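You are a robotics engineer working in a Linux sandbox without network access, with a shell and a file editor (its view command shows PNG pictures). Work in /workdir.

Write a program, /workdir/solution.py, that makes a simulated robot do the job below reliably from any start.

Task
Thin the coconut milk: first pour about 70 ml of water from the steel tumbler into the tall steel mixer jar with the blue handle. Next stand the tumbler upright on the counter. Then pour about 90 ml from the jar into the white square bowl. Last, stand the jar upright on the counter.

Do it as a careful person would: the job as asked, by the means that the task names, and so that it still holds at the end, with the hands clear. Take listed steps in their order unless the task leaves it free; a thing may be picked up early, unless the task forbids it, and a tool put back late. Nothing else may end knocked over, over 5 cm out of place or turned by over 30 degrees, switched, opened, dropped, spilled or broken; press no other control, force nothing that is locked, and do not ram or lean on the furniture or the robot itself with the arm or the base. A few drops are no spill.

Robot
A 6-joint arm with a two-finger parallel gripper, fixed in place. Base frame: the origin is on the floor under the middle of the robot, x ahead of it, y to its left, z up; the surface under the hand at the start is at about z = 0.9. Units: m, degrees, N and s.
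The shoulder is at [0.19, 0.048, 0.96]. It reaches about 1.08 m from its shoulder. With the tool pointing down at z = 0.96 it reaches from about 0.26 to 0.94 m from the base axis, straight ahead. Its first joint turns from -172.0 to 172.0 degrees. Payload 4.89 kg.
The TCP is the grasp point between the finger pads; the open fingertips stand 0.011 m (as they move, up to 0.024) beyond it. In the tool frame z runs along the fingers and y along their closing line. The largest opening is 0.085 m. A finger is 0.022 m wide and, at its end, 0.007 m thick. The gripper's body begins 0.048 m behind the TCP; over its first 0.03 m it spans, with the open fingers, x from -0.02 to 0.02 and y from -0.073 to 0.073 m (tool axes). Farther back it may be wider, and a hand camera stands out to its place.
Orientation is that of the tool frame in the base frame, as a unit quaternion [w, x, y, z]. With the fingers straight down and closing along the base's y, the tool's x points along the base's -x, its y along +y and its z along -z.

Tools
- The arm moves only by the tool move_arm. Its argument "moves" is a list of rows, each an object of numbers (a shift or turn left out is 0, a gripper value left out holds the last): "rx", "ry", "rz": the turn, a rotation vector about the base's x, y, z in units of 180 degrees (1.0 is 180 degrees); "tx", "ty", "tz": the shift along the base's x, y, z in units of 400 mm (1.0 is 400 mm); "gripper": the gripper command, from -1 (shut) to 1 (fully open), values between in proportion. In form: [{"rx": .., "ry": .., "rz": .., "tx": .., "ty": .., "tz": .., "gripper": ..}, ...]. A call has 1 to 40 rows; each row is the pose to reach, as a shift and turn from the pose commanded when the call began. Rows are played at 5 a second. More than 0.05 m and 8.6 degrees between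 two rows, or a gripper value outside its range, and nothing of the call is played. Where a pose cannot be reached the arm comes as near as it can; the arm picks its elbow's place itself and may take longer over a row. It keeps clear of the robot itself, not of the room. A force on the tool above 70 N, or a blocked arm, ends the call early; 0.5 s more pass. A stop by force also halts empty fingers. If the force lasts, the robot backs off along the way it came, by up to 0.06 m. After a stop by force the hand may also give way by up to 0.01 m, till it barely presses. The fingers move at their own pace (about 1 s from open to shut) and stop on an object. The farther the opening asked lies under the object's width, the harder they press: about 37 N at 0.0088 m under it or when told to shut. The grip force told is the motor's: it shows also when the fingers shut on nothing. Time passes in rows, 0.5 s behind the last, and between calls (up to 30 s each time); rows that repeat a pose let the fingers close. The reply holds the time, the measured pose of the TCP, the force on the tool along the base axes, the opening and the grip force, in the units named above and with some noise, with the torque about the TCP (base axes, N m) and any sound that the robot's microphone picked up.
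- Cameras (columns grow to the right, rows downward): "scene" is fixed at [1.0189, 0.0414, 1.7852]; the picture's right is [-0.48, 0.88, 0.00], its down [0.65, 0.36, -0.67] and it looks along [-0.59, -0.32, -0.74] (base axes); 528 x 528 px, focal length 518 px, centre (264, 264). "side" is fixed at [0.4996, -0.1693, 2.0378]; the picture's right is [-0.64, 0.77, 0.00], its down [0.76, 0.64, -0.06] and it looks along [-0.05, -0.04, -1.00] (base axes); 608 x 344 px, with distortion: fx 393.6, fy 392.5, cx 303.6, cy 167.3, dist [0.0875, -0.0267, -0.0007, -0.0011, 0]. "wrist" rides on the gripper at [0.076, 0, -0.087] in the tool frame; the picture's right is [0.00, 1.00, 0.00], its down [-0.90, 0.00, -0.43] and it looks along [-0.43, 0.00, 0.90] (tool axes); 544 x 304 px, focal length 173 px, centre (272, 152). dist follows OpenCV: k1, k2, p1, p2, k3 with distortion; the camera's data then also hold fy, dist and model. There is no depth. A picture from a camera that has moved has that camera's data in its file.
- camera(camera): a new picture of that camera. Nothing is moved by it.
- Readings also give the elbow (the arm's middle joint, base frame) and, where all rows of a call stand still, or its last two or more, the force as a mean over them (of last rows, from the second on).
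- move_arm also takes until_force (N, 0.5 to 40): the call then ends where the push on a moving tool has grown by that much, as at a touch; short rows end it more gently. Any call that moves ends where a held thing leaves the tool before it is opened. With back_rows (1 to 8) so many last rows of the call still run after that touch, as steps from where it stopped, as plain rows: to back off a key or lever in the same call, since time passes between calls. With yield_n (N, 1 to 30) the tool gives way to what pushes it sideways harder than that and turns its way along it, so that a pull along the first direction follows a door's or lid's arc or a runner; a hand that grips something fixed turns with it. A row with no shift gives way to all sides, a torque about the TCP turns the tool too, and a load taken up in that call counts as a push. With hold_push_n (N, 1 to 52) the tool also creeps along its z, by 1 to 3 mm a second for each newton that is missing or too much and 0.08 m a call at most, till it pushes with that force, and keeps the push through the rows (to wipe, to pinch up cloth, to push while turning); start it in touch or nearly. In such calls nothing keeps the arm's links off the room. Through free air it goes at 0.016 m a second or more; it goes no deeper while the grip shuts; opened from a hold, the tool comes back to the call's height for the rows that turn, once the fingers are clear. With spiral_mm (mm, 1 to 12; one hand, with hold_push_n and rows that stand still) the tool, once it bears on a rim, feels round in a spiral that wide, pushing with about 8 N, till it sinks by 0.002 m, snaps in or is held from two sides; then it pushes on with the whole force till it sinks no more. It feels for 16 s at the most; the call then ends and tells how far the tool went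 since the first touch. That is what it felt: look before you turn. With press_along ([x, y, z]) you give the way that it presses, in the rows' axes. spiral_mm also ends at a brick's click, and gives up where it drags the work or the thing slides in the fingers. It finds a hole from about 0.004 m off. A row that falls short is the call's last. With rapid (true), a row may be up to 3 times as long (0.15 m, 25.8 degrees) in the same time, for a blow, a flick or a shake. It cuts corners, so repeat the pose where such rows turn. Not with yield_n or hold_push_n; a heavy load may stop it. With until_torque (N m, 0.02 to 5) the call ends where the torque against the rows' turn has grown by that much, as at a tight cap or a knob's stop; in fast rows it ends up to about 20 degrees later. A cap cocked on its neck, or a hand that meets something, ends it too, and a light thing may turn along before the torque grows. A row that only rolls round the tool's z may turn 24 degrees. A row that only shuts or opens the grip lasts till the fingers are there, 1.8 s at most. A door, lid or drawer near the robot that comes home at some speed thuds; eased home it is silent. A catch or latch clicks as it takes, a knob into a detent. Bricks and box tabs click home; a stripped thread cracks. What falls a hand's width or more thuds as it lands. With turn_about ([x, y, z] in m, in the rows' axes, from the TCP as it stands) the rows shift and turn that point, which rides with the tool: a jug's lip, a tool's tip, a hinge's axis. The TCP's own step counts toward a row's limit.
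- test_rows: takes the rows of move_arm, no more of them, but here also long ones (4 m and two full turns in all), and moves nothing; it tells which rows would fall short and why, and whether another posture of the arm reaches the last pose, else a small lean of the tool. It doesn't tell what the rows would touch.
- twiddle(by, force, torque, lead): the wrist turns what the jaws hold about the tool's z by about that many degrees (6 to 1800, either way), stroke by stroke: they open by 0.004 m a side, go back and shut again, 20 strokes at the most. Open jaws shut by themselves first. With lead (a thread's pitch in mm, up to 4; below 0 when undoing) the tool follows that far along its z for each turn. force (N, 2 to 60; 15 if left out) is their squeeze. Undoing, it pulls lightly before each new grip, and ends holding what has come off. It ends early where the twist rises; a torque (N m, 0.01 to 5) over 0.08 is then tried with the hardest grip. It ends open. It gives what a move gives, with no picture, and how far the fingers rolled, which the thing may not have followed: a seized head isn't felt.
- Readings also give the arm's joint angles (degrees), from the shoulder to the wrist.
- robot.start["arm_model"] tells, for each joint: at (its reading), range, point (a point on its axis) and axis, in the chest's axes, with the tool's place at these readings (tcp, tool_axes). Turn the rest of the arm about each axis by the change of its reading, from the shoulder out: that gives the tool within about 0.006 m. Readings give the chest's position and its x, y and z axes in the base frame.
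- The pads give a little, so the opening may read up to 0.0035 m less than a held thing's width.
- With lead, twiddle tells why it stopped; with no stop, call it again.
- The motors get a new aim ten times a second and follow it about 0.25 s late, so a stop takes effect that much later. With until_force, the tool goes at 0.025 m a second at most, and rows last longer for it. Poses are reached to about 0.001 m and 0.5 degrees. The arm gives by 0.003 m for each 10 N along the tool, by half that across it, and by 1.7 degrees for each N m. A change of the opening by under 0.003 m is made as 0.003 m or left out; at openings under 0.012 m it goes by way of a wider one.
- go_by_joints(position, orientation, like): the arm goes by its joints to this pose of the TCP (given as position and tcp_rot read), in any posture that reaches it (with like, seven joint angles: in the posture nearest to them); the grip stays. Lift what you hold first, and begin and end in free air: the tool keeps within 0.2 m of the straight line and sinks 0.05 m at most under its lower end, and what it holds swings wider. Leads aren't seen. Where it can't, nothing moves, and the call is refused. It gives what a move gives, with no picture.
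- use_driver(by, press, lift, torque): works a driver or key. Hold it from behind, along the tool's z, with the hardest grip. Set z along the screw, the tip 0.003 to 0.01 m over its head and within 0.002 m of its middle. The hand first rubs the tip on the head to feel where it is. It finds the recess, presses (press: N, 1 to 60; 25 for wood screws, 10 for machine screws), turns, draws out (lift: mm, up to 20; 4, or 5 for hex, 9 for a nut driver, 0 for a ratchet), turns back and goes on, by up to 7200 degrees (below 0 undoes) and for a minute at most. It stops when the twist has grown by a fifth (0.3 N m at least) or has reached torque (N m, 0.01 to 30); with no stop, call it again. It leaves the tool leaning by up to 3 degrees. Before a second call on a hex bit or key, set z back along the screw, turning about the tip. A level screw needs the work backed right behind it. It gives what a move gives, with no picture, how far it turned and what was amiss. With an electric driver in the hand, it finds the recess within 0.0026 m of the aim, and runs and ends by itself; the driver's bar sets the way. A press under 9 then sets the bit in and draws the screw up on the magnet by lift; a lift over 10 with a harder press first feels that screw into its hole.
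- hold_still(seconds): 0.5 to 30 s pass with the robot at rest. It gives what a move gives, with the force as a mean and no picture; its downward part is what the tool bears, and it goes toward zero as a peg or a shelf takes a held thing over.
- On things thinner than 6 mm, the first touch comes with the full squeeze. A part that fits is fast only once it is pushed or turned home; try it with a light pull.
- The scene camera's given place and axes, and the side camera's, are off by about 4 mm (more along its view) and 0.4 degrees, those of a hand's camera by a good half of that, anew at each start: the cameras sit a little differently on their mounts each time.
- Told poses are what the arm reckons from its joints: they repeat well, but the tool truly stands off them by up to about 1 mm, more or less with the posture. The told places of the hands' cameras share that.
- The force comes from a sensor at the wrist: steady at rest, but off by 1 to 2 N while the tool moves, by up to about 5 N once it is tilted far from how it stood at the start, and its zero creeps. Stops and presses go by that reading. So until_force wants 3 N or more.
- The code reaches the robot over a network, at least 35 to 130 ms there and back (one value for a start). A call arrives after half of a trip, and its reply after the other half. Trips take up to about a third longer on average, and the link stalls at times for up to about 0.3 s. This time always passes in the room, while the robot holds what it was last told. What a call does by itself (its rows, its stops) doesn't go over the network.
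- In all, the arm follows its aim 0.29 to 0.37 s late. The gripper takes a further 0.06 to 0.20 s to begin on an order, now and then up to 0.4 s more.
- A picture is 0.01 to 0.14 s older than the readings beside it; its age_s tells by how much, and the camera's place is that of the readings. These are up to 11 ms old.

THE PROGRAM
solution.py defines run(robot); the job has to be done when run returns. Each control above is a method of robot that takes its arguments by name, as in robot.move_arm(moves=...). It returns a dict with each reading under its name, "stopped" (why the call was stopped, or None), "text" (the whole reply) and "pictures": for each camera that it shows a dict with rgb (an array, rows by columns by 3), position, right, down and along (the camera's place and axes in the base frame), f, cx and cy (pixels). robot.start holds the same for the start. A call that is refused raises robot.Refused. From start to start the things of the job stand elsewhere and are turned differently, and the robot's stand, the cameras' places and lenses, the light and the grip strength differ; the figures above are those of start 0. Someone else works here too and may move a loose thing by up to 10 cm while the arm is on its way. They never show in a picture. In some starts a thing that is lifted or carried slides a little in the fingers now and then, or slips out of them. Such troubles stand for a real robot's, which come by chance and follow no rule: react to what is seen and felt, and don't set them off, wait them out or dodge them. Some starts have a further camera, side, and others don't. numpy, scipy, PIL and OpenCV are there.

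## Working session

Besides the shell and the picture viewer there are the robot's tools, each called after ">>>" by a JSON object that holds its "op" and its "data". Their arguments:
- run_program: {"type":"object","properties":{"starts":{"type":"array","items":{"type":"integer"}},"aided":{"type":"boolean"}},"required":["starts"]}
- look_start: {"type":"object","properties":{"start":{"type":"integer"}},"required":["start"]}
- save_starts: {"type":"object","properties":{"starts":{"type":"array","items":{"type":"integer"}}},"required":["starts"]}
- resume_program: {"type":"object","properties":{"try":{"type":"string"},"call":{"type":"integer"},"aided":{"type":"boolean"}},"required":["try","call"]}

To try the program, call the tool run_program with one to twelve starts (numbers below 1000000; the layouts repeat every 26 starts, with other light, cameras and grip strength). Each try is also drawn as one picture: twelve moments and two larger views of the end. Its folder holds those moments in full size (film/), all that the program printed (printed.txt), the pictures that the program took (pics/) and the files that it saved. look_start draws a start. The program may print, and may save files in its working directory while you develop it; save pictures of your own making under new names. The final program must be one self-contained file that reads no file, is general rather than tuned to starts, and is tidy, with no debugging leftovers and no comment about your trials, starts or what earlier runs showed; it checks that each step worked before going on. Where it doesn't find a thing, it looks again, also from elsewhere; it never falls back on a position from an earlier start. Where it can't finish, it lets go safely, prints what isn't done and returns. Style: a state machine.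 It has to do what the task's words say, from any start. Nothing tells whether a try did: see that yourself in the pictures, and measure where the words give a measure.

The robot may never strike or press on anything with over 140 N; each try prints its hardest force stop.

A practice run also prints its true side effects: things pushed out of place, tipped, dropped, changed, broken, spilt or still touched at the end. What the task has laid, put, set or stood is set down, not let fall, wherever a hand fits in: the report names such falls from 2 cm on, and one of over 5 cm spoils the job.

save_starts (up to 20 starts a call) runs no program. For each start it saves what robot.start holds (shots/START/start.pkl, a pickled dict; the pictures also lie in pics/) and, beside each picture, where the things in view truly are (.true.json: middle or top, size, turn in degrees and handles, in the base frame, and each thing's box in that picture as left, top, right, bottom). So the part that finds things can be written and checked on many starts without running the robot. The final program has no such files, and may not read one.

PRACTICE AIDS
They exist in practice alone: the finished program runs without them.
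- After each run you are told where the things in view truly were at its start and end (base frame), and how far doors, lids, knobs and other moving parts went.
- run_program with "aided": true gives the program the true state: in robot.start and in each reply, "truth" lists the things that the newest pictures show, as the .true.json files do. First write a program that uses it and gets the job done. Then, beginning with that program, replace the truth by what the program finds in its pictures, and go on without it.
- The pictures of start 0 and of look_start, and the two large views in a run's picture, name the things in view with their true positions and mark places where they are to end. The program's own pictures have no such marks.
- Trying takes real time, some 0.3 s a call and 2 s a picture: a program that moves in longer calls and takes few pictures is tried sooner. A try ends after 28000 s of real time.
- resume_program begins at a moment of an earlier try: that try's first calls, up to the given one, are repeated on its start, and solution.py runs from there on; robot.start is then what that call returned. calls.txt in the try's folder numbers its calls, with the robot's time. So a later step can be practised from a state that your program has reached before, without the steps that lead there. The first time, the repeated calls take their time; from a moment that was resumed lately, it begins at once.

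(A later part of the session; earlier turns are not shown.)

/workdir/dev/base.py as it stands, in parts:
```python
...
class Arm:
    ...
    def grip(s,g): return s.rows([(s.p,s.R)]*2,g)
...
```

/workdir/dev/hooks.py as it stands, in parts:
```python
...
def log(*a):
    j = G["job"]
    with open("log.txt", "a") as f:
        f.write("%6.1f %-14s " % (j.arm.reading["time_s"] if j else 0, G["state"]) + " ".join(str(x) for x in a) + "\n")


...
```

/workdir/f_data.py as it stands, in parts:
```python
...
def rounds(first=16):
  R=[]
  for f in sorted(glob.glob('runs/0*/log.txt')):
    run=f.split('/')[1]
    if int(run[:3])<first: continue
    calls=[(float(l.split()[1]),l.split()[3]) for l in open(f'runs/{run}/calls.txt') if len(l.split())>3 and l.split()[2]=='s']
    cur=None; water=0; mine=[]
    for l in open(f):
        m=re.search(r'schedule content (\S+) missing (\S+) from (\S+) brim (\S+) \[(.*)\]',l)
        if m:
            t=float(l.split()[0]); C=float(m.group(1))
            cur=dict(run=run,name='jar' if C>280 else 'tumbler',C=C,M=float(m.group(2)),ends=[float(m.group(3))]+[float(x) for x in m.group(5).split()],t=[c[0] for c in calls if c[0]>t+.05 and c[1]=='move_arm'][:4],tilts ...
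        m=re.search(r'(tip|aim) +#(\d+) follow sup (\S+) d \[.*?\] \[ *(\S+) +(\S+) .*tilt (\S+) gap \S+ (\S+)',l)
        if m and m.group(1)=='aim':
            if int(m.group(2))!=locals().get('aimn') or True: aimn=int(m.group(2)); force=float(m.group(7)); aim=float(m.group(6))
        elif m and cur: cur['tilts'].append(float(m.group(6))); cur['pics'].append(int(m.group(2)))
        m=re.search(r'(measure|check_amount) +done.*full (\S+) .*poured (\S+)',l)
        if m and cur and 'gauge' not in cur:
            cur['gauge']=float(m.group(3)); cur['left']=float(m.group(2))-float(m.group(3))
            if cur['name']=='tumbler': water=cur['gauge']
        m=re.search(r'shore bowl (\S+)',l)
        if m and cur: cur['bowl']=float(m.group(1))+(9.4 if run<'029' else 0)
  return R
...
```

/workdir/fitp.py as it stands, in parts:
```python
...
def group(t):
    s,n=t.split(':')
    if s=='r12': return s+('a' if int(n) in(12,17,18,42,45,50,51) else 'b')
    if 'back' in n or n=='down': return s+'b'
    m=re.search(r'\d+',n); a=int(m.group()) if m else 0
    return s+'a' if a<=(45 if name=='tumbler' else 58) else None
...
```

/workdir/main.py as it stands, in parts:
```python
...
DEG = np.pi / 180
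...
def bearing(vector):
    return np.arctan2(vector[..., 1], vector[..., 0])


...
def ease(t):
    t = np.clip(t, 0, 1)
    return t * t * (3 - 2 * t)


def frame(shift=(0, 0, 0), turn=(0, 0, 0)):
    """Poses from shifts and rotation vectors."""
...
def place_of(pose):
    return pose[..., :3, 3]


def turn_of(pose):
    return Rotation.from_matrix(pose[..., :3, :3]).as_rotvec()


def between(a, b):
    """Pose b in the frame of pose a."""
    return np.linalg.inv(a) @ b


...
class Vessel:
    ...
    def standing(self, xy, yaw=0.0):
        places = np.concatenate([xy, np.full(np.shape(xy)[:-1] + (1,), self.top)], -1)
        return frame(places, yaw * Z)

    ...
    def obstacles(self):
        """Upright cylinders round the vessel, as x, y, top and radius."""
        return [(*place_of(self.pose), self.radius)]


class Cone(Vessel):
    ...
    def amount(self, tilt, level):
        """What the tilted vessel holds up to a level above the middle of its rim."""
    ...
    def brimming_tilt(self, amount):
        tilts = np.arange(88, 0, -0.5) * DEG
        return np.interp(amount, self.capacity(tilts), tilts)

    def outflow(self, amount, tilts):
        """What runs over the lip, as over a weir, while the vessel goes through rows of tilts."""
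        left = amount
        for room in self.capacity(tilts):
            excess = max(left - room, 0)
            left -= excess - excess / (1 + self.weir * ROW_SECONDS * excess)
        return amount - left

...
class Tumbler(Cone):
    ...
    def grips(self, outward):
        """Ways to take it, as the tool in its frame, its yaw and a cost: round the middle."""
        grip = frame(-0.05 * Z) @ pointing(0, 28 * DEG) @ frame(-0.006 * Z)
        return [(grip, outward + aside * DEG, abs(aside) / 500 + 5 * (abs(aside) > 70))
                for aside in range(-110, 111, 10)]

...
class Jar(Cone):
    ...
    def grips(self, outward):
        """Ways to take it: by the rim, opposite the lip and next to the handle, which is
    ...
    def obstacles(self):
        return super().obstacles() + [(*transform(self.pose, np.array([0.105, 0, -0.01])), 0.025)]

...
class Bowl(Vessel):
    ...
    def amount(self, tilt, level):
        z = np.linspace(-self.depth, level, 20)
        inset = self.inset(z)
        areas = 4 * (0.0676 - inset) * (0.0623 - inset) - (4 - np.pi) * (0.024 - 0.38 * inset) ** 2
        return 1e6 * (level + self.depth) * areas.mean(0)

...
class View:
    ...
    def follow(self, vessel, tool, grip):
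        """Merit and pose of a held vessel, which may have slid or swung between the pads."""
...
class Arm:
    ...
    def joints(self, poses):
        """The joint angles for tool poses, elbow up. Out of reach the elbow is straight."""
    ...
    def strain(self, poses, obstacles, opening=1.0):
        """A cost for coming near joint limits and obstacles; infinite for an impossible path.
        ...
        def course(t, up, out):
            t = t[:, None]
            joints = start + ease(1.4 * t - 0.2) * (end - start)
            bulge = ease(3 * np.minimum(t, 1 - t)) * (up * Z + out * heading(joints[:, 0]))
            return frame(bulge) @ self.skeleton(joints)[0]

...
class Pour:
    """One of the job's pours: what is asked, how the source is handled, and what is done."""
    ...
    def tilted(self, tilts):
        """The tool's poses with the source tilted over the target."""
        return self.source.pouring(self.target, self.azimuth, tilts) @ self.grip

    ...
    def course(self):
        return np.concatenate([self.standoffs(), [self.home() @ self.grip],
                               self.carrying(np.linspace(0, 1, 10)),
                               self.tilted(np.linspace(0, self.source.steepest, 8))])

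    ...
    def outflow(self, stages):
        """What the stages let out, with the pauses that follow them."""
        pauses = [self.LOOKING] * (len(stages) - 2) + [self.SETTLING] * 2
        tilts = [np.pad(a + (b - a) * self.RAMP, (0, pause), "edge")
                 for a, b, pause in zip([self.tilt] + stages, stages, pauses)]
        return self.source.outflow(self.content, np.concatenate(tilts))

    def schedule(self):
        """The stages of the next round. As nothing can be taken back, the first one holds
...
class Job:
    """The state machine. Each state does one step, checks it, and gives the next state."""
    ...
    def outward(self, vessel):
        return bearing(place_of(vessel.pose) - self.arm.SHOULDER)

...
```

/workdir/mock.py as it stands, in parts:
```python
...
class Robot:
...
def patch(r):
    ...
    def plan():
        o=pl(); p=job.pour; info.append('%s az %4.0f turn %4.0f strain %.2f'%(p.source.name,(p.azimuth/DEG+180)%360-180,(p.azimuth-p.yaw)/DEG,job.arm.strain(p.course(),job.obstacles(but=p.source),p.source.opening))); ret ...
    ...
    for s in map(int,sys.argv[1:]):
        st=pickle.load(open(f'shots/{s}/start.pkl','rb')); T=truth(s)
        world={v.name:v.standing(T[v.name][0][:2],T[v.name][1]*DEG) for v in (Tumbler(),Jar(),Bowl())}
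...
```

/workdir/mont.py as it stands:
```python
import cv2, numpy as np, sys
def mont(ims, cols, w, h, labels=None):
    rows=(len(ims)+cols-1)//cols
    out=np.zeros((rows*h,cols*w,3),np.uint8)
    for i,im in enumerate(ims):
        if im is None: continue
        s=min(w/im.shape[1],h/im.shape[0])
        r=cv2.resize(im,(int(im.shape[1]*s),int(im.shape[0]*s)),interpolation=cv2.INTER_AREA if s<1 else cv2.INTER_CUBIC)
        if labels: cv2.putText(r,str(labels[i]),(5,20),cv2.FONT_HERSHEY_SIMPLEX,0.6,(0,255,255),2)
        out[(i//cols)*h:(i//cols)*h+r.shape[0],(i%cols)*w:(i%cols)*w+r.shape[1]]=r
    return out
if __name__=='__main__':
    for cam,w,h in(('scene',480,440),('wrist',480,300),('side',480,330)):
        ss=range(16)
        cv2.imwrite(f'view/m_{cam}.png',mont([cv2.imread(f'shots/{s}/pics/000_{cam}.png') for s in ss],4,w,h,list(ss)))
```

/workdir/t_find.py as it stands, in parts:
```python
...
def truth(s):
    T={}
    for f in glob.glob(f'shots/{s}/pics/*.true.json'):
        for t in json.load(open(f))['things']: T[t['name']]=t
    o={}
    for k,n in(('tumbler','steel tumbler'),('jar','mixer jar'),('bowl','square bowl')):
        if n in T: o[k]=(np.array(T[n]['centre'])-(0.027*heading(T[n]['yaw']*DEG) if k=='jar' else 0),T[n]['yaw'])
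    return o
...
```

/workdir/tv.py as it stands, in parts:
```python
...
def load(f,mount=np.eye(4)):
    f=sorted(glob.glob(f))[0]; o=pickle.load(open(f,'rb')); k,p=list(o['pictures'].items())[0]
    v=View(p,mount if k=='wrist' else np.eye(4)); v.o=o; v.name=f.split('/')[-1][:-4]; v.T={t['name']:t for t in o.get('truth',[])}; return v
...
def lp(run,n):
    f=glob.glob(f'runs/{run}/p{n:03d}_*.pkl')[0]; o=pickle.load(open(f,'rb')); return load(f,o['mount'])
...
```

View /workdir/view/a.png

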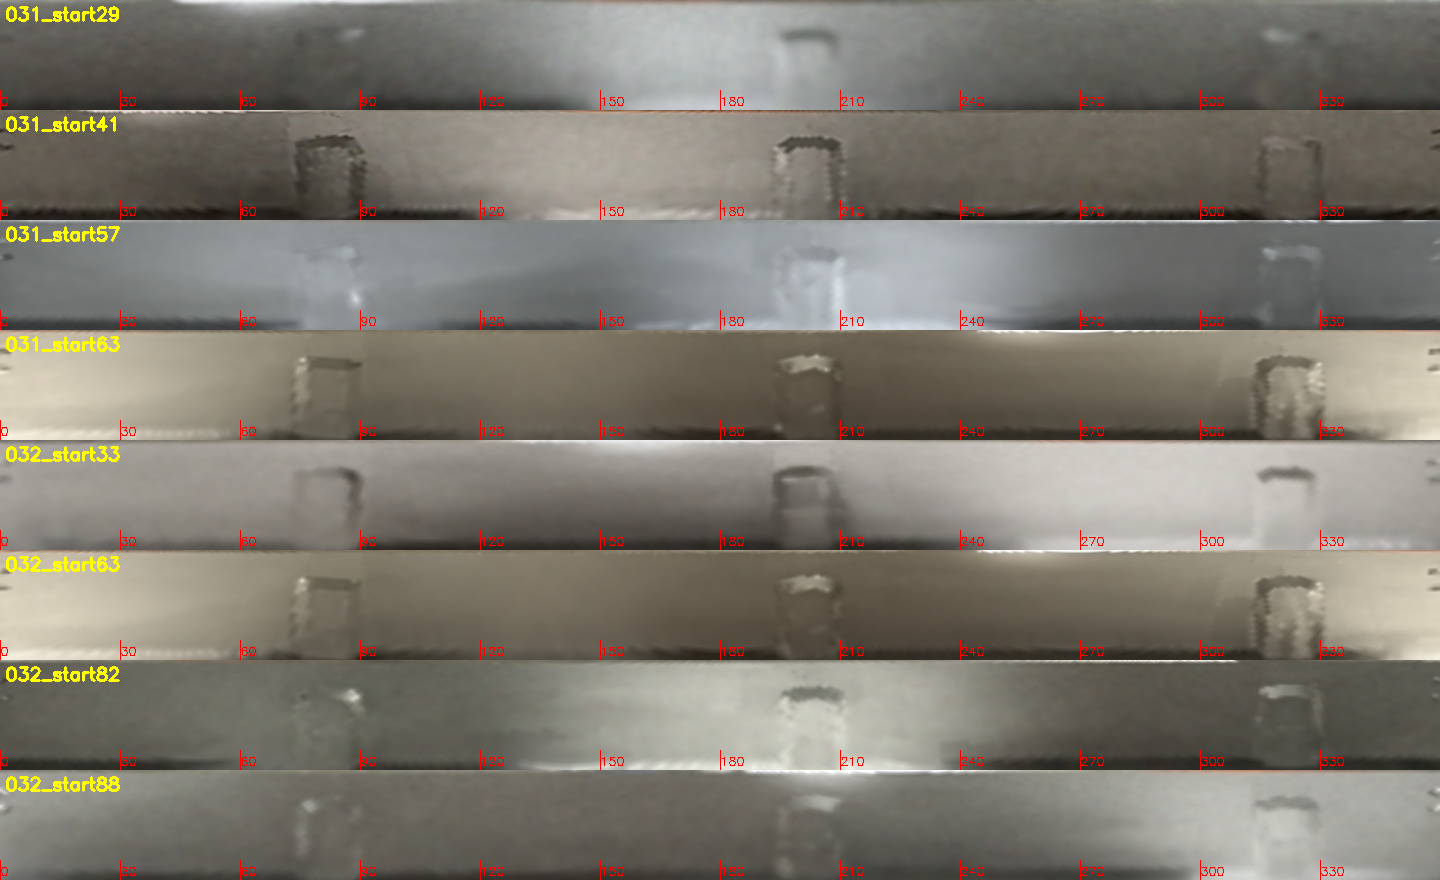

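```bash
cd /workdir && sed -i "s/if c\[0\]>t+.05 and c\[1\]=='move_arm'\]\[:4\]/if c[0]>t+.05 and c[1]=='move_arm'][:len(m.group(5).split())]/" f_data.py && cat > f_fit2.py <<'E'
from f_data import *
from main import *
from scipy.optimize import least_squares
np.set_printoptions(precision=3,suppress=True,linewidth=200)
R=[r for r in rounds(18) if r['name']=='jar' and r['run']!='029_start29' and not (r['run'][:3]=='020' and r['C']<400) and len(r['tilts'])==len(r['ends'])-3]; J=Jar()
for r in R:
    o=pickle.load(open(glob.glob('runs/%s/p%03d_*'%(r['run'],r['pics'][1]))[0],'rb')); p=o['pour']
    r['beside']=round(((p['yaw']-bearing(o['vessels']['jar'][:3,0]))/DEG)%360-180); g=p['planned_grip'] if 'planned_grip' in p else p['grip']
    r['side']=int(np.sign(g[1,0])); r['lean']=abs(g[2,0])>0.07; r['dev']=turn_of(p['grip']@np.linalg.inv(g))/DEG; r['mount']=1e3*place_of(o['mount']); r['gap']=o['reading']['finger_gap']*1e3
    r['got']=np.mean([r[k] for k in('gauge','bowl') if k in r])
TG=np.arange(50,76,0.25); CAP={m:J.amount(TG*DEG,m-J.mouth*np.sin(TG*DEG)) for m in (0,0.001)}
def series(r,trust):
    e=np.array(r['ends']); n=len(r['tilts']); cmd=e.copy(); true=e.copy()
    if r['run']>'031':
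        al=0
        for k in range(n):
            cmd[k+1]+=al; sag=cmd[k+1]-r['tilts'][k]; al+=.55*(sag-al)
        cmd[n+1]+=al
    elif r['run']>'020': cmd[n+1]+=.6*(e[n]-r['tilts'][-1])
    s=cmd[1:n+1]-r['tilts']; f=0; true=cmd.copy()
    for k in range(n): f+=trust*(s[k]-f); true[k+1]-=f
    true[n+1:]-=f
    t=np.arange(r['t'][0]-2,r['t'][-1],0.05); y=np.full(len(t),e[0])
    for k in range(n+2): y+=(true[k+1]-true[k])*ease((t-(r['t'][k]-1.9))/1.4)
    return y
def flow(C,y,m,k,p=2):
    cap=np.interp(y,TG,CAP[0]+(CAP[.001]-CAP[0])*m); left=C
    for c in cap: left-=0.05*k*(max(left-c,0)/50)**p
    return C-left
def resid(x,show=False):
    m,lk,trust,w,gain=x; out=[]; last=None
    for r in R:
        if r['run']!=last:
            done=0; C=445+r['water']; last=r['run']; C+=w*(r['C']-C); bias=0; r['first']=True
        else: r['first']=False
        pred=flow(C-done+bias,series(r,trust),m,np.exp(lk)); e=r['err']=r['got']-done-pred; out.append(e); bias+=gain*e
        if show: print(r['run'].ljust(12),'M %2.0f pred %3.0f err %+3.0f'%(r['M'],pred,e),r['force'],'beside %+d side %+d lean %d'%(r['beside'],r['side'],r['lean']),r['dev'].round(1),r['mount'].round(1),round(r['gap'],1))
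        done=r['got']
    return np.array(out)
if __name__=='__main__':
    s=least_squares(resid,[-1,3,.7,.5,.5],diff_step=1e-3); print(s.x,np.exp(s.x[1])/2500,s.fun.std(),np.sqrt(np.diag(np.linalg.inv(s.jac.T@s.jac)))*s.fun.std())
    resid(s.x,True)
    F=[r for r in R if r['first']]
    print('first',np.std([r['err'] for r in F]),'later',np.mean([r['err'] for r in R if not r['first']]),np.std([r['err'] for r in R if not r['first']]))
    for key in sorted({(r['beside'],r['side'],r['lean']) for r in F}):
        e=[r['err'] for r in F if (r['beside'],r['side'],r['lean'])==key]; print(key,len(e),np.mean(e).round(1),np.std(e).round(1))
E
python3 f_fit2.py
```

```text
[-1.408  2.62   0.384  0.824  0.12 ] 0.005494713141640114 9.551830835418679 [0.269 0.203 0.092 0.335 0.198]
018_start12  M 90 pred  87 err  +5 19.2 beside +145 side +1 lean 0 [3.8 0.9 0.4] [2.2 0.  4.1] 4.0
018_start13  M 90 pred  88 err  +2 22.3 beside -71 side +1 lean 0 [-3.6  0.4  0.5] [-1.2 -1.6 -0.1] 3.6
018_start14  M 90 pred  91 err  -6 40.2 beside +147 side +1 lean 0 [0.9 0.4 0.3] [ 1.3 -3.   2.9] 3.7
018_start15  M 90 pred  91 err  -1 40.8 beside +69 side +1 lean 0 [-0.9  0.5  0. ] [3.  0.5 3.9] 4.9
019_start0   M 90 pred  99 err +10 32.8 beside +126 side +1 lean 0 [-3.8  0.6  0.9] [ 3.1  2.4 -2.4] 2.7
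019_start1   M 90 pred  95 err  -2 25.9 beside -165 side +1 lean 0 [-0.3  0.4  0.3] [ 3.3 -0.2 10.1] 4.7
019_start2   M 90 pred  93 err  +9 28.0 beside +117 side +1 lean 0 [-1.9  0.3  0.9] [-1.1  0.3  3.7] 4.4
019_start9   M 90 pred  85 err -23 18.0 beside +152 side +1 lean 0 [3.8 0.4 0.4] [1.8 0.4 3.3] 3.2
019_start9   M 28 pred  50 err  +6 16.8 beside +152 side +1 lean 0 [5.9 0.9 0.8] [1.8 0.4 3.3] 3.6
020_start1   M 90 pred  95 err  +9 25.8 beside -45 side +1 lean 0 [-0.3  0.4  0. ] [ 3.9 -0.5  9.6] 4.7
020_start12  M 90 pred  92 err +18 20.2 beside +45 side +1 lean 0 [0.9 0.7 0.4] [3.  0.6 5.5] 4.7
020_start15  M 90 pred  94 err +10 41.2 beside +142 side +1 lean 0 [0.3 0.2 0.4] [4.  1.  4.6] 4.9
021_start9   M 90 pred  93 err  -7 17.2 beside +45 side +1 lean 0 [ 3.7  0.4 -0.1] [1.5 0.8 4.6] 3.6
022_start5   M 90 pred  88 err  +3 26.2 beside -45 side +1 lean 0 [-2.5  0.3  2.4] [-0.4  2.2  6.3] 4.0
022_start6   M 90 pred  88 err  -4 34.3 beside +45 side +1 lean 0 [ 1.6  0.6 -0. ] [-0.8  1.9  3.4] 3.9
022_start8   M 90 pred  92 err  -2 34.8 beside -45 side +1 lean 0 [-0.9  0.8 -0.4] [ 2.5 -0.8  4.4] 4.5
029_start27  M 90 pred  91 err  -2 21.0 beside -45 side +1 lean 0 [-0.6  0.9  0. ] [ 1.  -0.4  7.1] 4.8
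029_start30  M 90 pred  91 err  +1 22.1 beside -45 side +1 lean 0 [-0.4  0.4  0. ] [ 0.  -2.3  1.8] 5.1
029_start31  M 90 pred  90 err  +4 35.3 beside -45 side +1 lean 0 [-0.7  0.   0.5] [ 0.3 -1.7  4.7] 4.8
029_start33  M 90 pred  88 err  -7 35.0 beside -45 side +1 lean 0 [-1.9  0.3  0.9] [-1.8 -0.8  1.1] 2.9
029_start38  M 90 pred  93 err  -5 32.4 beside +45 side +1 lean 0 [ 1.8 -0.1  0.3] [-0.3  2.1  3.7] 3.5
029_start40  M 90 pred  91 err  -1 24.9 beside +45 side +1 lean 0 [ 4.   0.7 -0. ] [ 2.9 -3.3  3.6] 4.1
029_start41  M 90 pred  94 err  +9 19.3 beside -45 side +1 lean 0 [-4.3  1.2  0.5] [-0.1  0.1 -0.3] 3.5
030_start52  M 90 pred  90 err  -4 31.2 beside -45 side +1 lean 0 [-0.8  0.5 -0.3] [-1.2 -0.5  6.3] 4.4
030_start54  M 90 pred  93 err  +8 40.7 beside -45 side +1 lean 0 [-0.3  0.6 -0.3] [ 2.5 -1.  -0.2] 5.1
030_start55  M 90 pred  87 err -16 29.5 beside +45 side +1 lean 0 [1.8 0.2 0.3] [-0.  -1.8  3. ] 4.1
030_start55  M 18 pred  39 err  +7 28.8 beside +45 side +1 lean 0 [ 1.7  0.6 -0. ] [-0.4 -1.6  3.5] 3.5
030_start57  M 90 pred  90 err  +9 43.3 beside -45 side +1 lean 0 [-0.8  0.6 -0. ] [ 1.4 -0.2  3.7] 4.7
030_start58  M 90 pred  88 err  -1 28.7 beside +45 side +1 lean 0 [ 3.2  0.6 -0. ] [ 1.5 -0.8 -0. ] 3.7
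030_start60  M 90 pred  91 err  +5 38.4 beside +45 side +1 lean 0 [ 0.6  0.8 -0. ] [-0.3 -2.3  7. ] 3.2
030_start61  M 90 pred  92 err -18 28.8 beside +45 side +1 lean 0 [3.8 0.3 0.3] [ 1.2 -2.1  1.7] 4.0
030_start61  M 15 pred  32 err  +4 29.2 beside +45 side +1 lean 0 [ 3.6  0.4 -0.1] [ 1.1 -2.1  1.8] 3.6
030_start62  M 90 pred  83 err -19 34.0 beside -45 side +1 lean 1 [-0.2  1.  -0.9] [ 3.  -0.5  4.4] 5.3
030_start62  M 26 pred  49 err  +1 33.9 beside -45 side +1 lean 1 [-0.   0.7  0. ] [ 3.1 -0.8  4.6] 4.8
030_start63  M 90 pred  86 err +13 34.4 beside -45 side +1 lean 0 [-0.3  0.3 -0. ] [ 2.9 -1.3  1.3] 4.7
030_start64  M 90 pred  90 err  -3 38.5 beside +45 side +1 lean 0 [0.8 0.5 0.3] [-1.1 -4.1  5.2] 4.4
030_start65  M 90 pred  90 err +10 27.4 beside -70 side +1 lean 0 [-1.1  0.3  0. ] [ 3.4 -3.2 -1.6] 4.8
030_start66  M 90 pred  91 err  -4 27.7 beside +45 side +1 lean 0 [ 4.   0.5 -0.1] [3.2 0.7 3.9] 4.0
031_start29  M 90 pred  85 err  -2 19.3 beside +45 side +1 lean 0 [ 3.9  0.4 -0.1] [ 0.9 -0.5  6.6] 3.9
031_start33  M 90 pred  89 err -13 36.7 beside -45 side +1 lean 0 [-2.   0.2 -0.3] [-1.8 -0.1  1.8] 3.5
031_start33  M 14 pred  18 err  +4 38.0 beside -45 side +1 lean 0 [-0.6  0.3  0. ] [-1.5 -0.4  2.2] 4.4
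031_start38  M 90 pred  89 err  -6 33.3 beside +45 side +1 lean 0 [1.3 0.4 0. ] [0.3 2.1 3.6] 3.8
031_start41  M 90 pred  87 err  +0 21.0 beside -45 side +1 lean 0 [-3.8  0.5 -0. ] [-0.1 -0.  -0.4] 3.8
031_start54  M 90 pred  90 err +13 37.4 beside -45 side +1 lean 0 [-2.   0.8 -0.3] [ 2.8 -0.9 -1. ] 2.7
031_start55  M 90 pred  88 err  -5 29.1 beside +45 side +1 lean 0 [1.4 0.4 0. ] [-0.  -1.8  2.9] 4.1
031_start57  M 90 pred  88 err  -1 43.0 beside -45 side +1 lean 0 [-0.5  0.8  0.3] [ 1.4 -0.2  3.5] 4.7
031_start61  M 90 pred  89 err -19 28.9 beside +45 side +1 lean 0 [3.7 0.1 0.3] [ 1.2 -2.   1.6] 4.0
031_start61  M 20 pred  27 err  -6 29.1 beside +45 side +1 lean 0 [3.9 0.3 0.3] [ 1.2 -2.   1.6] 4.0
031_start62  M 90 pred  89 err  -4 34.1 beside -45 side +1 lean 1 [ 0.3  0.8 -0.3] [ 2.9 -0.5  4.4] 5.3
031_start63  M 90 pred  89 err +17 34.3 beside -45 side +1 lean 0 [-0.6  0.6  0. ] [ 3.  -1.4  1.2] 4.7
031_start65  M 90 pred  89 err  -2 27.4 beside -45 side +1 lean 0 [-0.8  0.6 -0.4] [ 3.4 -3.1 -0.9] 4.4
031_start66  M 90 pred  88 err  +1 27.6 beside +45 side +1 lean 0 [3.9 0.7 0.3] [3.2 0.9 3.9] 3.6
032_start33  M 90 pred  65 err  -8 37.8 beside -45 side +1 lean 0 [-0.4  0.5 -0.8] [-1.8 -0.7  1.2] 4.8
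032_start33  M 34 pred  30 err -14 37.9 beside -45 side +1 lean 0 [-1.3  0.3 -0. ] [-1.8 -0.7  1.2] 4.8
032_start33  M 18 pred  15 err  -2 37.6 beside -45 side +1 lean 0 [-1.8  0.5  0. ] [-1.8 -0.7  1.2] 4.8
032_start54  M 90 pred  66 err  +6 38.5 beside -45 side +1 lean 0 [-2.4  0.9  0. ] [ 2.5 -0.9 -0.5] 3.3
032_start54  M 18 pred  21 err +11 37.5 beside -45 side +1 lean 0 [-3.2  0.7 -0. ] [ 2.5 -0.9 -0.5] 3.3
032_start61  M 90 pred  67 err -22 28.4 beside +45 side +1 lean 0 [ 3.5  0.2 -0.1] [ 1.3 -2.   1.7] 3.6
032_start61  M 46 pred  43 err  +2 28.8 beside +45 side +1 lean 0 [ 4.   0.1 -0.1] [ 1.3 -2.   1.7] 3.6
032_start63  M 90 pred  65 err +18 34.0 beside -45 side +1 lean 0 [-0.2  0.6  0. ] [ 2.9 -1.3  1.3] 4.7
032_start78  M 90 pred  67 err  -4 16.8 beside -45 side +1 lean 0 [-3.7  1.   0.4] [ 0.7 -2.5  5.6] 3.6
032_start78  M 28 pred  27 err  -3 16.7 beside -45 side +1 lean 0 [-4.1  0.8 -0.3] [ 0.7 -2.5  5.6] 3.6
032_start79  M 90 pred  65 err  +6 42.6 beside -45 side +1 lean 0 [-1.3  0.5  0.8] [ 0.5 -2.5  0.9] 4.8
032_start79  M 19 pred  19 err +11 40.6 beside -45 side +1 lean 0 [-3.1  0.7  0.8] [ 0.5 -2.5  0.9] 3.3
032_start82  M 90 pred  65 err  +3 30.1 beside -45 side +1 lean 0 [-0.7  0.5  0.8] [0.2 1.2 1.1] 4.7
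032_start82  M 22 pred  20 err  +3 29.9 beside -45 side +1 lean 0 [-1.8  0.6  1.5] [0.2 1.2 1.1] 4.7
032_start84  M 90 pred  66 err  -4 20.2 beside +45 side +1 lean 0 [2.7 0.3 0. ] [-1.2  2.7  7. ] 3.9
032_start84  M 28 pred  25 err +25 20.1 beside +45 side +1 lean 0 [ 4.3  0.7 -0. ] [-1.2  2.7  7. ] 3.9
032_start86  M 90 pred  67 err  -9 30.8 beside +45 side +1 lean 0 [ 1.6  0.8 -0.7] [-0.5 -0.9 -1.1] 2.9
032_start86  M 32 pred  31 err -12 30.9 beside +45 side +1 lean 0 [ 2.1  0.6 -0.7] [-0.5 -0.9 -1.1] 2.9
032_start86  M 14 pred  11 err  -3 30.6 beside +45 side +1 lean 0 [ 2.   0.9 -1.1] [-0.5 -0.9 -1.1] 2.9
032_start88  M 90 pred  68 err +17 19.8 beside -45 side +1 lean 1 [-1.5  2.5  0.5] [-0.3 -0.3  2.6] 4.8
032_start91  M 90 pred  66 err  +3 29.9 beside -70 side +1 lean 0 [-0.6  0.4 -0. ] [-1.5  0.8  1. ] 4.7
032_start91  M 22 pred  21 err  -4 30.3 beside -70 side +1 lean 0 [-2.1  0.4  0.3] [-1.5  0.8  1. ] 4.7
032_start93  M 90 pred  65 err -10 26.5 beside -45 side +1 lean 0 [-1.9  1.  -0.4] [-0.1 -0.8  1.5] 4.3
032_start93  M 34 pred  32 err  +2 26.3 beside -45 side +1 lean 0 [-3.1  0.9 -1.3] [-0.1 -0.8  1.5] 4.3
first 9.743358508064986 later 1.799507747845566 8.695125848428141
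(-165, 1, np.False_) 1 -2.3 0.0
(-71, 1, np.False_) 1 2.3 0.0
(-70, 1, np.False_) 2 6.1 3.6
(-45, 1, np.False_) 25 2.7 8.0
(-45, 1, np.True_) 3 -1.8 15.0
(45, 1, np.False_) 19 -5.3 8.9
(69, 1, np.False_) 1 -0.8 0.0
(117, 1, np.False_) 1 8.6 0.0
(126, 1, np.False_) 1 9.8 0.0
(142, 1, np.False_) 1 9.5 0.0
(145, 1, np.False_) 1 5.5 0.0
(147, 1, np.False_) 1 -6.3 0.0
(152, 1, np.False_) 1 -23.4 0.0
```

```bash
cd /workdir && cat > _a.py <<'E'
from f_fit2 import *
from tv import *
resid([-1.408,2.62,0.5,0.824,0.12])
out=[]
for r in R:
    if not r['first'] or r['run']<'020' or abs(r['beside'])>80: continue
    ns=[int(m.group(1)) for m in re.finditer(r'reach +#(\d+) sight jar',open('runs/%s/log.txt'%r['run']).read())]; n=[n for n in ns if n<r['pics'][0]]
    t=[]
    for k in n[-2:]:
        v=lp(r['run'],k); p=v.o['pour']; home=frame(place_of(v.o['vessels']['jar']),p['yaw']*Z)
        m,pose=v.follow(J,v.o['tool'],between(home,v.o['tool'])); t.append(turn_of(between(home,pose))[:2]/DEG)
    out.append([r['err'],r['beside']>0,*r['mount'],*t[0],*t[1],r['force'],r['lean']]); print(r['run'].ljust(12),np.array(out[-1],float).round(2))
pickle.dump(np.array(out,float),open('_o.pkl','wb'))
o=np.array(out,float); print(np.corrcoef(o.T)[0].round(2))
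E
python3 _a.py
```

```text
020_start1   [ 9.4   0.    3.88 -0.53  9.63 -0.11  0.18  0.31 -0.38 25.8   0.  ]
020_start12  [18.02  1.    2.99  0.59  5.49 -0.01 -0.27  0.03  0.04 20.2   0.  ]
021_start9   [-2.94  1.    1.49  0.84  4.55 -0.   -0.33 -0.45  0.11 17.2   0.  ]
022_start5   [ 4.45  0.   -0.38  2.2   6.35  0.01 -0.37  0.14 -0.19 26.2   0.  ]
022_start6   [-3.96  1.   -0.77  1.87  3.37 -0.21 -0.05 -0.21  0.15 34.3   0.  ]
022_start8   [-2.58  0.    2.54 -0.83  4.36 -0.61  1.09 -0.16  0.43 34.8   0.  ]
029_start27  [-1.72  0.    0.96 -0.36  7.11  0.01  0.36  0.14  0.16 21.    0.  ]
029_start30  [ 0.26  0.    0.01 -2.3   1.78 -0.2  -0.3  -0.63  0.14 22.1   0.  ]
029_start31  [ 5.51  0.    0.29 -1.7   4.74  0.09 -0.28 -0.01 -0.   35.3   0.  ]
029_start33  [-6.76  0.   -1.84 -0.8   1.11  0.19  0.18  0.14  0.23 35.    0.  ]
029_start38  [-3.88  1.   -0.25  2.12  3.73  0.06  0.04  0.12  0.34 32.4   0.  ]
029_start40  [ 0.31  1.    2.9  -3.29  3.65 -0.47 -0.53 -0.14 -0.29 24.9   0.  ]
029_start41  [ 9.04  0.   -0.06  0.05 -0.31  0.03  0.02 -0.35  0.46 19.3   0.  ]
030_start52  [-3.61  0.   -1.24 -0.49  6.27 -0.06 -0.29 -0.15  0.02 31.2   0.  ]
030_start54  [ 8.01  0.    2.54 -0.99 -0.23 -0.56  0.26 -0.52  0.21 40.7   0.  ]
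030_start55  [-15.48   1.    -0.04  -1.82   2.97   0.38  -0.07   0.01   0.08  29.5    0.  ]
030_start57  [ 8.59  0.    1.37 -0.2   3.7   0.46 -0.3   0.11  0.11 43.3   0.  ]
030_start58  [-1.54  1.    1.51 -0.79 -0.01  0.06 -0.25  0.04  0.2  28.7   0.  ]
030_start60  [ 5.05  1.   -0.26 -2.28  7.04  0.33 -0.39  0.1   0.04 38.4   0.  ]
030_start61  [-19.45   1.     1.17  -2.1    1.66  -0.51  -0.09  -0.3    0.4   28.8    0.  ]
030_start62  [-16.47   0.     3.03  -0.48   4.4   -0.23   0.08  -0.22   0.2   34.     1.  ]
030_start63  [14.44  0.    2.95 -1.25  1.32 -0.21  0.1  -0.08 -0.21 34.4   0.  ]
030_start64  [-4.24  1.   -1.05 -4.13  5.22 -0.2  -0.1  -0.29  0.18 38.5   0.  ]
030_start65  [10.22  0.    3.43 -3.2  -1.61  0.88 -0.68  0.13  0.   27.4   0.  ]
030_start66  [-5.35  1.    3.19  0.73  3.93 -0.11  0.   -0.    0.22 27.7   0.  ]
031_start29  [-0.14  1.    0.91 -0.53  6.57 -0.97  0.2  -0.02  0.44 19.3   0.  ]
031_start33  [-12.67   0.    -1.83  -0.15   1.8   -0.03   0.25   0.02   0.43  36.7    0.  ]
031_start38  [-6.43  1.    0.33  2.08  3.64  0.1   0.1  -0.02  0.39 33.3   0.  ]
031_start41  [ 0.62  0.   -0.08 -0.03 -0.36 -0.12  0.15 -0.17  0.25 21.    0.  ]
031_start54  [12.03  0.    2.79 -0.88 -1.   -0.51 -0.08 -0.48  0.14 37.4   0.  ]
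031_start55  [-5.35  1.   -0.02 -1.84  2.94  0.13 -0.09  0.22  0.05 29.1   0.  ]
031_start57  [-1.24  0.    1.36 -0.18  3.53  0.49 -0.27  0.2   0.   43.    0.  ]
031_start61  [-20.16   1.     1.23  -1.97   1.6   -0.24   0.    -0.41   0.32  28.9    0.  ]
031_start62  [-1.17  0.    2.93 -0.5   4.41 -0.2   0.09 -0.24  0.23 34.1   1.  ]
031_start63  [18.18  0.    2.97 -1.35  1.2  -0.16  0.25 -0.07 -0.16 34.3   0.  ]
031_start65  [-1.5   0.    3.4  -3.09 -0.86 -0.24  0.27 -0.04  0.28 27.4   0.  ]
031_start66  [ 1.29  1.    3.23  0.86  3.91  0.1  -0.09  0.03  0.42 27.6   0.  ]
032_start33  [-8.91  0.   -1.85 -0.74  1.17 -0.13  0.25 -0.02  0.41 37.8   0.  ]
032_start54  [ 5.63  0.    2.52 -0.87 -0.54 -0.47  0.16 -0.58  0.23 38.5   0.  ]
032_start61  [-22.3    1.     1.32  -2.05   1.65  -0.11   0.09  -0.5    0.36  28.4    0.  ]
032_start63  [17.24  0.    2.93 -1.32  1.27 -0.11  0.14 -0.05 -0.06 34.    0.  ]
032_start78  [ 0.27  0.    0.69 -2.46  5.63 -0.2  -0.28  0.23 -0.45 16.8   0.  ]
032_start79  [ 6.2   0.    0.52 -2.51  0.89 -0.01  0.24 -0.4   0.23 42.6   0.  ]
032_start82  [ 2.89  0.    0.22  1.18  1.1   0.3  -0.13  0.41 -0.05 30.1   0.  ]
032_start84  [-1.39  1.   -1.16  2.66  7.03 -0.33 -0.87 -0.24 -0.17 20.2   0.  ]
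032_start86  [-9.76  1.   -0.53 -0.92 -1.11  0.39 -0.45 -0.04  0.32 30.8   0.  ]
032_start88  [18.98  0.   -0.26 -0.3   2.64  0.07 -0.05  0.01  0.13 19.8   1.  ]
032_start91  [ 1.57  0.   -1.5   0.76  0.97  0.29 -0.22  0.03 -0.15 29.9   0.  ]
032_start93  [-10.45   0.    -0.12  -0.79   1.52   0.08  -0.02  -0.14   0.    26.5    0.  ]
[ 1.   -0.4   0.34  0.05 -0.01  0.06 -0.07  0.15 -0.43 -0.01  0.02]
```

```bash
cd /workdir && cat > _a.py <<'E'
from main import *
import pickle
o=pickle.load(open('_o.pkl','rb')); o=o[o[:,-1]==0]
for cols in ([1],[1,8],[1,2],[1,2,8]):
    A=np.c_[np.ones(len(o)),o[:,cols]]; c=np.linalg.lstsq(A,o[:,0],rcond=None)[0]; print(cols,c.round(1),(o[:,0]-A@c).std(ddof=len(c)).round(1))
from scipy.interpolate import RegularGridInterpolator as RG
W=np.array([3,6,10,15,20,30,45,60,75,90]); E=np.arange(-60,61,10); T=np.zeros((len(W),len(E)))
for i,w in enumerate(W):
    p=Pour(Jar(),Bowl(),w); p.rounds=1; p.content=c=422+w; p.tilt=p.source.brimming_tilt(c)-7*DEG; st=p.schedule()
    for j,e in enumerate(E): p.content=c+e; T[i,j]=p.outflow(st)
print(T.round(0)); f=RG((W,E),T,bounds_error=False,fill_value=None)
rng=np.random.default_rng(0); N=20000
def sim(a,b,thr,mix):
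    bias=rng.normal(0,6.5,N); g0=rng.normal(0,3,N); true=np.zeros(N); meas=np.zeros(N); act=np.ones(N,bool); rounds=np.zeros(N); off=-g0
    for k in range(5):
        w=(90-meas)*(b if k else a); out=f(np.c_[np.clip(w,3,90),bias+off+5.5*rng.standard_t(6,N)]).clip(0)*act
        true+=out; rounds+=act; g=rng.normal(0,3,N); meas=np.where(act,true+g0-g,meas); off=mix*(off+w-out)+(1-mix)*(-g); act&=90-meas>thr
    e=true-90; return 'mean %+.1f sd %.1f >9 %.3f >13.5 %.3f >18 %.3f rounds %.2f'%(e.mean(),e.std(),(abs(e)>9).mean(),(abs(e)>13.5).mean(),(abs(e)>18).mean(),rounds.mean())
for a,b,thr,mix in [(1,1,11,.5),(.75,1,8,0),(.75,1,8,.4),(.85,.85,8,.4),(.8,.8,8,.4),(.75,.75,8,.4),(.8,.8,6,.4),(.75,.75,6,.4),(.8,.8,6,0),(.8,.6,6,.4),(.85,.6,6,.4),(.8,.5,5,.4),(.7,.7,5,.4),(.8,.6,6,0)]: print(a,b,thr,mix,sim(a,b,thr,mix))
E
python3 _a.py
```

```text
[1] [ 3.2 -8.3] 8.7
[1, 8] [  4.3  -6.6 -15. ] 8.1
[1, 2] [ 0.7 -8.   2.5] 7.6
[1, 2, 8] [  1.9  -6.6   2.3 -12.3] 7.2
[[  0.   0.   0.   0.   0.   0.   3.  10.  18.  27.  37.  46.  56.]
 [  0.   0.   0.   0.   0.   1.   6.  14.  22.  32.  41.  51.  60.]
 [  0.   0.   0.   0.   0.   3.  10.  18.  27.  37.  46.  56.  66.]
 [  0.   0.   0.   0.   2.   7.  15.  24.  33.  43.  52.  62.  72.]
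 [  0.   0.   0.   1.   5.  12.  20.  29.  38.  48.  58.  68.  77.]
 [  0.   0.   1.   6.  13.  21.  30.  39.  49.  59.  69.  78.  88.]
 [  0.   4.  10.  18.  26.  36.  45.  55.  64.  74.  84.  94. 104.]
 [  7.  14.  23.  32.  41.  50.  60.  70.  80.  90.  99. 109. 119.]
 [ 19.  27.  37.  46.  55.  65.  75.  85.  95. 105. 115. 125. 135.]
 [ 32.  42.  51.  61.  70.  80.  90. 100. 110. 120. 130. 140. 150.]]
1 1 11 0.5 mean +2.0 sd 8.2 >9 0.262 >13.5 0.101 >18 0.035 rounds 1.13
0.75 1 8 0 mean +0.9 sd 7.3 >9 0.197 >13.5 0.061 >18 0.020 rounds 2.16
0.75 1 8 0.4 mean +1.4 sd 7.1 >9 0.190 >13.5 0.061 >18 0.018 rounds 2.08
0.85 0.85 8 0.4 mean -1.1 sd 6.4 >9 0.156 >13.5 0.035 >18 0.009 rounds 1.92
0.8 0.8 8 0.4 mean -1.5 sd 6.3 >9 0.155 >13.5 0.031 >18 0.007 rounds 2.15
0.75 0.75 8 0.4 mean -1.8 sd 6.3 >9 0.155 >13.5 0.033 >18 0.007 rounds 2.40
0.8 0.8 6 0.4 mean -0.4 sd 6.1 >9 0.125 >13.5 0.029 >18 0.008 rounds 2.35
0.75 0.75 6 0.4 mean -0.6 sd 6.1 >9 0.125 >13.5 0.026 >18 0.007 rounds 2.60
0.8 0.8 6 0 mean -0.8 sd 6.4 >9 0.145 >13.5 0.035 >18 0.009 rounds 2.51
0.8 0.6 6 0.4 mean -1.9 sd 5.9 >9 0.133 >13.5 0.026 >18 0.006 rounds 2.73
0.85 0.6 6 0.4 mean -1.7 sd 5.8 >9 0.127 >13.5 0.025 >18 0.006 rounds 2.44
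0.8 0.5 5 0.4 mean -2.2 sd 6.0 >9 0.143 >13.5 0.033 >18 0.007 rounds 3.11
0.7 0.7 5 0.4 mean -0.6 sd 5.8 >9 0.114 >13.5 0.024 >18 0.006 rounds 2.98
0.8 0.6 6 0 mean -2.5 sd 6.4 >9 0.177 >13.5 0.045 >18 0.012 rounds 2.88
```

```bash
cd /workdir && cat > _a.py <<'E'
from mock import *
from t_find import truth
np.set_printoptions(suppress=True,linewidth=200)
for s in range(16):
    st=pickle.load(open(f'shots/{s}/start.pkl','rb')); T=truth(s)
    world={v.name:v.standing(T[v.name][0][:2],T[v.name][1]*DEG) for v in (Tumbler(),Jar(),Bowl())}
    r=Robot(st,world); patch(r); r.job=j=M.Job(r)
    for v in j.vessels: v.pose=world[v.name]
    for p in list(j.pours):
        j.pours=[p]; j.plan(); q=j.arm.joints(p.course())/DEG
        print(s,p.source.name.ljust(7),place_of(p.target.pose)[:2].round(2),'aside %3.0f turn %4.0f'%(((p.azimuth-j.outward(p.target))/DEG+180)%360-180,(p.azimuth-p.yaw)/DEG),'lean',int(abs(p.grip[2,0])>.07),q[[0,2,5,8,-9,-7,-6,-5,-4,-3,-2,-1],2].round(0),'q5',q[:,4].max().round())
    if s==6:
        for g,yaw,c in p.source.grips(0)[::4]:
            for a in (60,70,80,90,100):
                p.grip=g; p.azimuth=j.outward(p.target)+a*DEG; q=j.arm.joints(p.tilted(np.arange(0,71,10)*DEG))/DEG
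                print('      side',np.sign(g[1,0]),'lean',int(abs(g[2,0])>.07),a,q[:,2].round(),'q5',q[:,4].max().round(),'q6',q[[0,-1],5].round(),round(j.arm.strain(p.tilted(np.arange(0,71,10)*DEG),j.obstacles(but=p.source),0),2))
E
python3 _a.py
```

```text
0 tumbler [ 0.46 -0.23] aside  10 turn   12 lean 1 [125. 118. 113. 126. 134. 125. 118. 110. 104.  98.  91.  83.] q5 98.0
0 jar     [ 0.74 -0.13] aside  60 turn   89 lean 0 [103. 106.  99.  89.  74.  70.  67.  63.  59.  54.  49.  40.] q5 143.0
1 tumbler [ 0.53 -0.39] aside  20 turn    5 lean 1 [ 92.  82.  83. 102. 122. 114. 105.  96.  87.  80.  70.  58.] q5 99.0
1 jar     [ 0.79 -0.13] aside  70 turn   32 lean 0 [75. 78. 72. 64. 54. 52. 51. 50. 48. 45. 43. 36.] q5 149.0
2 tumbler [ 0.45 -0.19] aside  50 turn   18 lean 1 [ 69.  73.  71.  91. 107. 104. 101.  98.  98.  98.  95.  91.] q5 106.0
2 jar     [ 0.74 -0.13] aside  60 turn  101 lean 0 [105. 108. 102.  91.  74.  70.  67.  63.  59.  54.  49.  40.] q5 143.0
3 tumbler [ 0.54 -0.38] aside  20 turn    6 lean 1 [ 96.  87.  86. 104. 122. 114. 105.  95.  87.  79.  70.  58.] q5 99.0
3 jar     [ 0.79 -0.13] aside  70 turn   90 lean 0 [86. 88. 81. 70. 54. 52. 51. 50. 48. 45. 43. 36.] q5 149.0
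4 tumbler [ 0.48 -0.1 ] aside  60 turn   29 lean 1 [ 63.  75.  65.  83. 100.  98.  96.  94.  95.  96.  95.  92.] q5 107.0
4 jar     [ 0.79 -0.08] aside  70 turn   71 lean 0 [106. 108.  97.  81.  56.  54.  53.  52.  50.  48.  46.  39.] q5 149.0
5 tumbler [ 0.45 -0.09] aside  30 turn   69 lean 1 [113. 102. 106. 121. 116. 113. 110. 106. 105. 102.  98.  92.] q5 103.0
5 jar     [ 0.74 -0.08] aside  50 turn   68 lean 0 [108. 111. 105.  96.  83.  77.  72.  66.  59.  50.  43.  30.] q5 136.0
6 tumbler [ 0.61 -0.44] aside  30 turn   12 lean 1 [103.  95.  87.  96. 106.  99.  90.  80.  70.  61.  50.  32.] q5 101.0
6 jar     [ 0.84 -0.08] aside  80 turn  156 lean 0 [65. 68. 70. 58. 23. 25. 29. 32. 36. 38. 40. 37.] q5 153.0
      side 1.0 lean 1 60 [66. 61. 56. 51. 46. 38. 31. 10.] q5 148.0 q6 [-0. 47.] 3.09
      side 1.0 lean 1 70 [55. 53. 51. 50. 48. 46. 45. 39.] q5 153.0 q6 [-10.  31.] 1.02
      side 1.0 lean 1 80 [41. 43. 45. 48. 50. 52. 54. 54.] q5 156.0 q6 [-20.   8.] 1.43
      side 1.0 lean 1 90 [19. 28. 37. 44. 51. 57. 61. 64.] q5 154.0 q6 [-29. -16.] 1.97
      side 1.0 lean 1 100 [ 0.  0. 25. 40. 51. 59. 65. 69.] q5 150.0 q6 [-37. -36.] inf
      side 1.0 lean 0 60 [56. 50. 45. 38. 30. 15.  0.  0.] q5 143.0 q6 [-1. 54.] inf
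      side 1.0 lean 0 70 [43. 40. 38. 36. 33. 29. 24.  0.] q5 149.0 q6 [-10.  41.] inf
      side 1.0 lean 0 80 [23. 25. 29. 32. 36. 38. 40. 37.] q5 153.0 q6 [-19.  24.] 1.53
      side 1.0 lean 0 90 [ 0.  0. 14. 28. 38. 45. 50. 52.] q5 155.0 q6 [-28.   1.] inf
      side 1.0 lean 0 100 [ 0.  0.  0. 23. 39. 49. 57. 61.] q5 154.0 q6 [-36. -22.] inf
      side -1.0 lean 1 60 [44. 37. 29. 18.  0.  0.  0.  0.] q5 137.0 q6 [ 179. -122.] inf
      side -1.0 lean 1 70 [25. 21. 16. 10.  0.  0.  0.  0.] q5 144.0 q6 [ 170. -131.] inf
      side -1.0 lean 1 80 [ 0.  0.  0.  0.  7. 12. 13.  0.] q5 150.0 q6 [ 161. -144.] inf
      side -1.0 lean 1 90 [ 0.  0.  0.  0. 15. 27. 33. 34.] q5 154.0 q6 [ 153. -162.] inf
      side -1.0 lean 1 100 [ 0.  0.  0.  0. 19. 36. 45. 50.] q5 156.0 q6 [145. 175.] inf
      side -1.0 lean 0 60 [56. 50. 45. 38. 30. 15.  0.  0.] q5 143.0 q6 [ 179. -126.] inf
      side -1.0 lean 0 70 [43. 40. 38. 36. 33. 29. 24.  0.] q5 149.0 q6 [ 170. -139.] inf
      side -1.0 lean 0 80 [23. 25. 29. 32. 36. 38. 40. 37.] q5 153.0 q6 [ 161. -156.] inf
      side -1.0 lean 0 90 [ 0.  0. 14. 28. 38. 45. 50. 52.] q5 155.0 q6 [ 152. -179.] inf
      side -1.0 lean 0 100 [ 0.  0.  0. 23. 39. 49. 57. 61.] q5 154.0 q6 [144. 158.] inf
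7 tumbler [ 0.42 -0.34] aside  60 turn   -9 lean 1 [74. 86. 73. 86. 97. 94. 91. 89. 89. 89. 87. 83.] q5 107.0
7 jar     [ 0.74 -0.13] aside  60 turn  -86 lean 0 [72. 76. 73. 72. 74. 70. 67. 63. 59. 54. 49. 40.] q5 143.0
8 tumbler [ 0.5  -0.18] aside  50 turn   11 lean 1 [ 62.  75.  67.  88. 106. 103.  99.  95.  94.  93.  89.  84.] q5 106.0
8 jar     [ 0.79 -0.08] aside  70 turn   74 lean 0 [101. 104.  93.  77.  56.  54.  53.  52.  50.  48.  46.  39.] q5 149.0
9 tumbler [ 0.52 -0.36] aside  10 turn   24 lean 1 [131. 122. 113. 120. 127. 119. 110. 100.  92.  84.  74.  63.] q5 97.0
9 jar     [ 0.74 -0.13] aside  60 turn   90 lean 0 [90. 92. 89. 83. 74. 70. 67. 63. 59. 54. 49. 40.] q5 143.0
10 tumbler [ 0.6  -0.38] aside  20 turn    8 lean 1 [ 99.  90.  86. 100. 115. 107.  99.  89.  79.  70.  59.  43.] q5 99.0
10 jar     [ 0.84 -0.18] aside  70 turn  -37 lean 1 [52. 55. 54. 53. 51. 48. 47. 45. 43. 40. 38. 31.] q5 153.0
11 tumbler [ 0.47 -0.23] aside  50 turn   -1 lean 1 [ 66.  78.  70.  90. 106. 103. 100.  96.  95.  94.  91.  86.] q5 106.0
11 jar     [ 0.74 -0.08] aside  50 turn   -3 lean 0 [93. 96. 92. 88. 83. 77. 72. 66. 59. 50. 43. 30.] q5 136.0
12 tumbler [ 0.47 -0.29] aside  10 turn   27 lean 1 [138. 130. 120. 128. 134. 125. 116. 107. 101.  94.  87.  77.] q5 97.0
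12 jar     [ 0.74 -0.13] aside  60 turn   85 lean 0 [ 99. 102.  96.  87.  74.  70.  67.  63.  59.  54.  49.  40.] q5 143.0
13 tumbler [ 0.56 -0.47] aside  30 turn    1 lean 1 [ 64.  53.  57.  83. 109. 101.  92.  83.  74.  65.  55.  40.] q5 101.0
13 jar     [ 0.79 -0.18] aside  70 turn  -53 lean 0 [24. 33. 39. 46. 51. 49. 48. 47. 45. 42. 39. 31.] q5 149.0
14 tumbler [ 0.45 -0.14] aside  10 turn   42 lean 1 [126. 117. 115. 129. 125. 122. 117. 111. 107. 102.  96.  88.] q5 98.0
14 jar     [ 0.74 -0.08] aside  50 turn   77 lean 0 [107. 109. 104.  95.  83.  77.  72.  66.  59.  50.  43.  30.] q5 136.0
15 tumbler [ 0.45 -0.44] aside  20 turn   -0 lean 1 [111. 104.  98. 111. 124. 116. 107.  98.  90.  83.  74.  63.] q5 99.0
15 jar     [ 0.79 -0.08] aside  70 turn  175 lean 0 [81. 84. 88. 80. 56. 54. 53. 52. 50. 48. 46. 39.] q5 149.0
```

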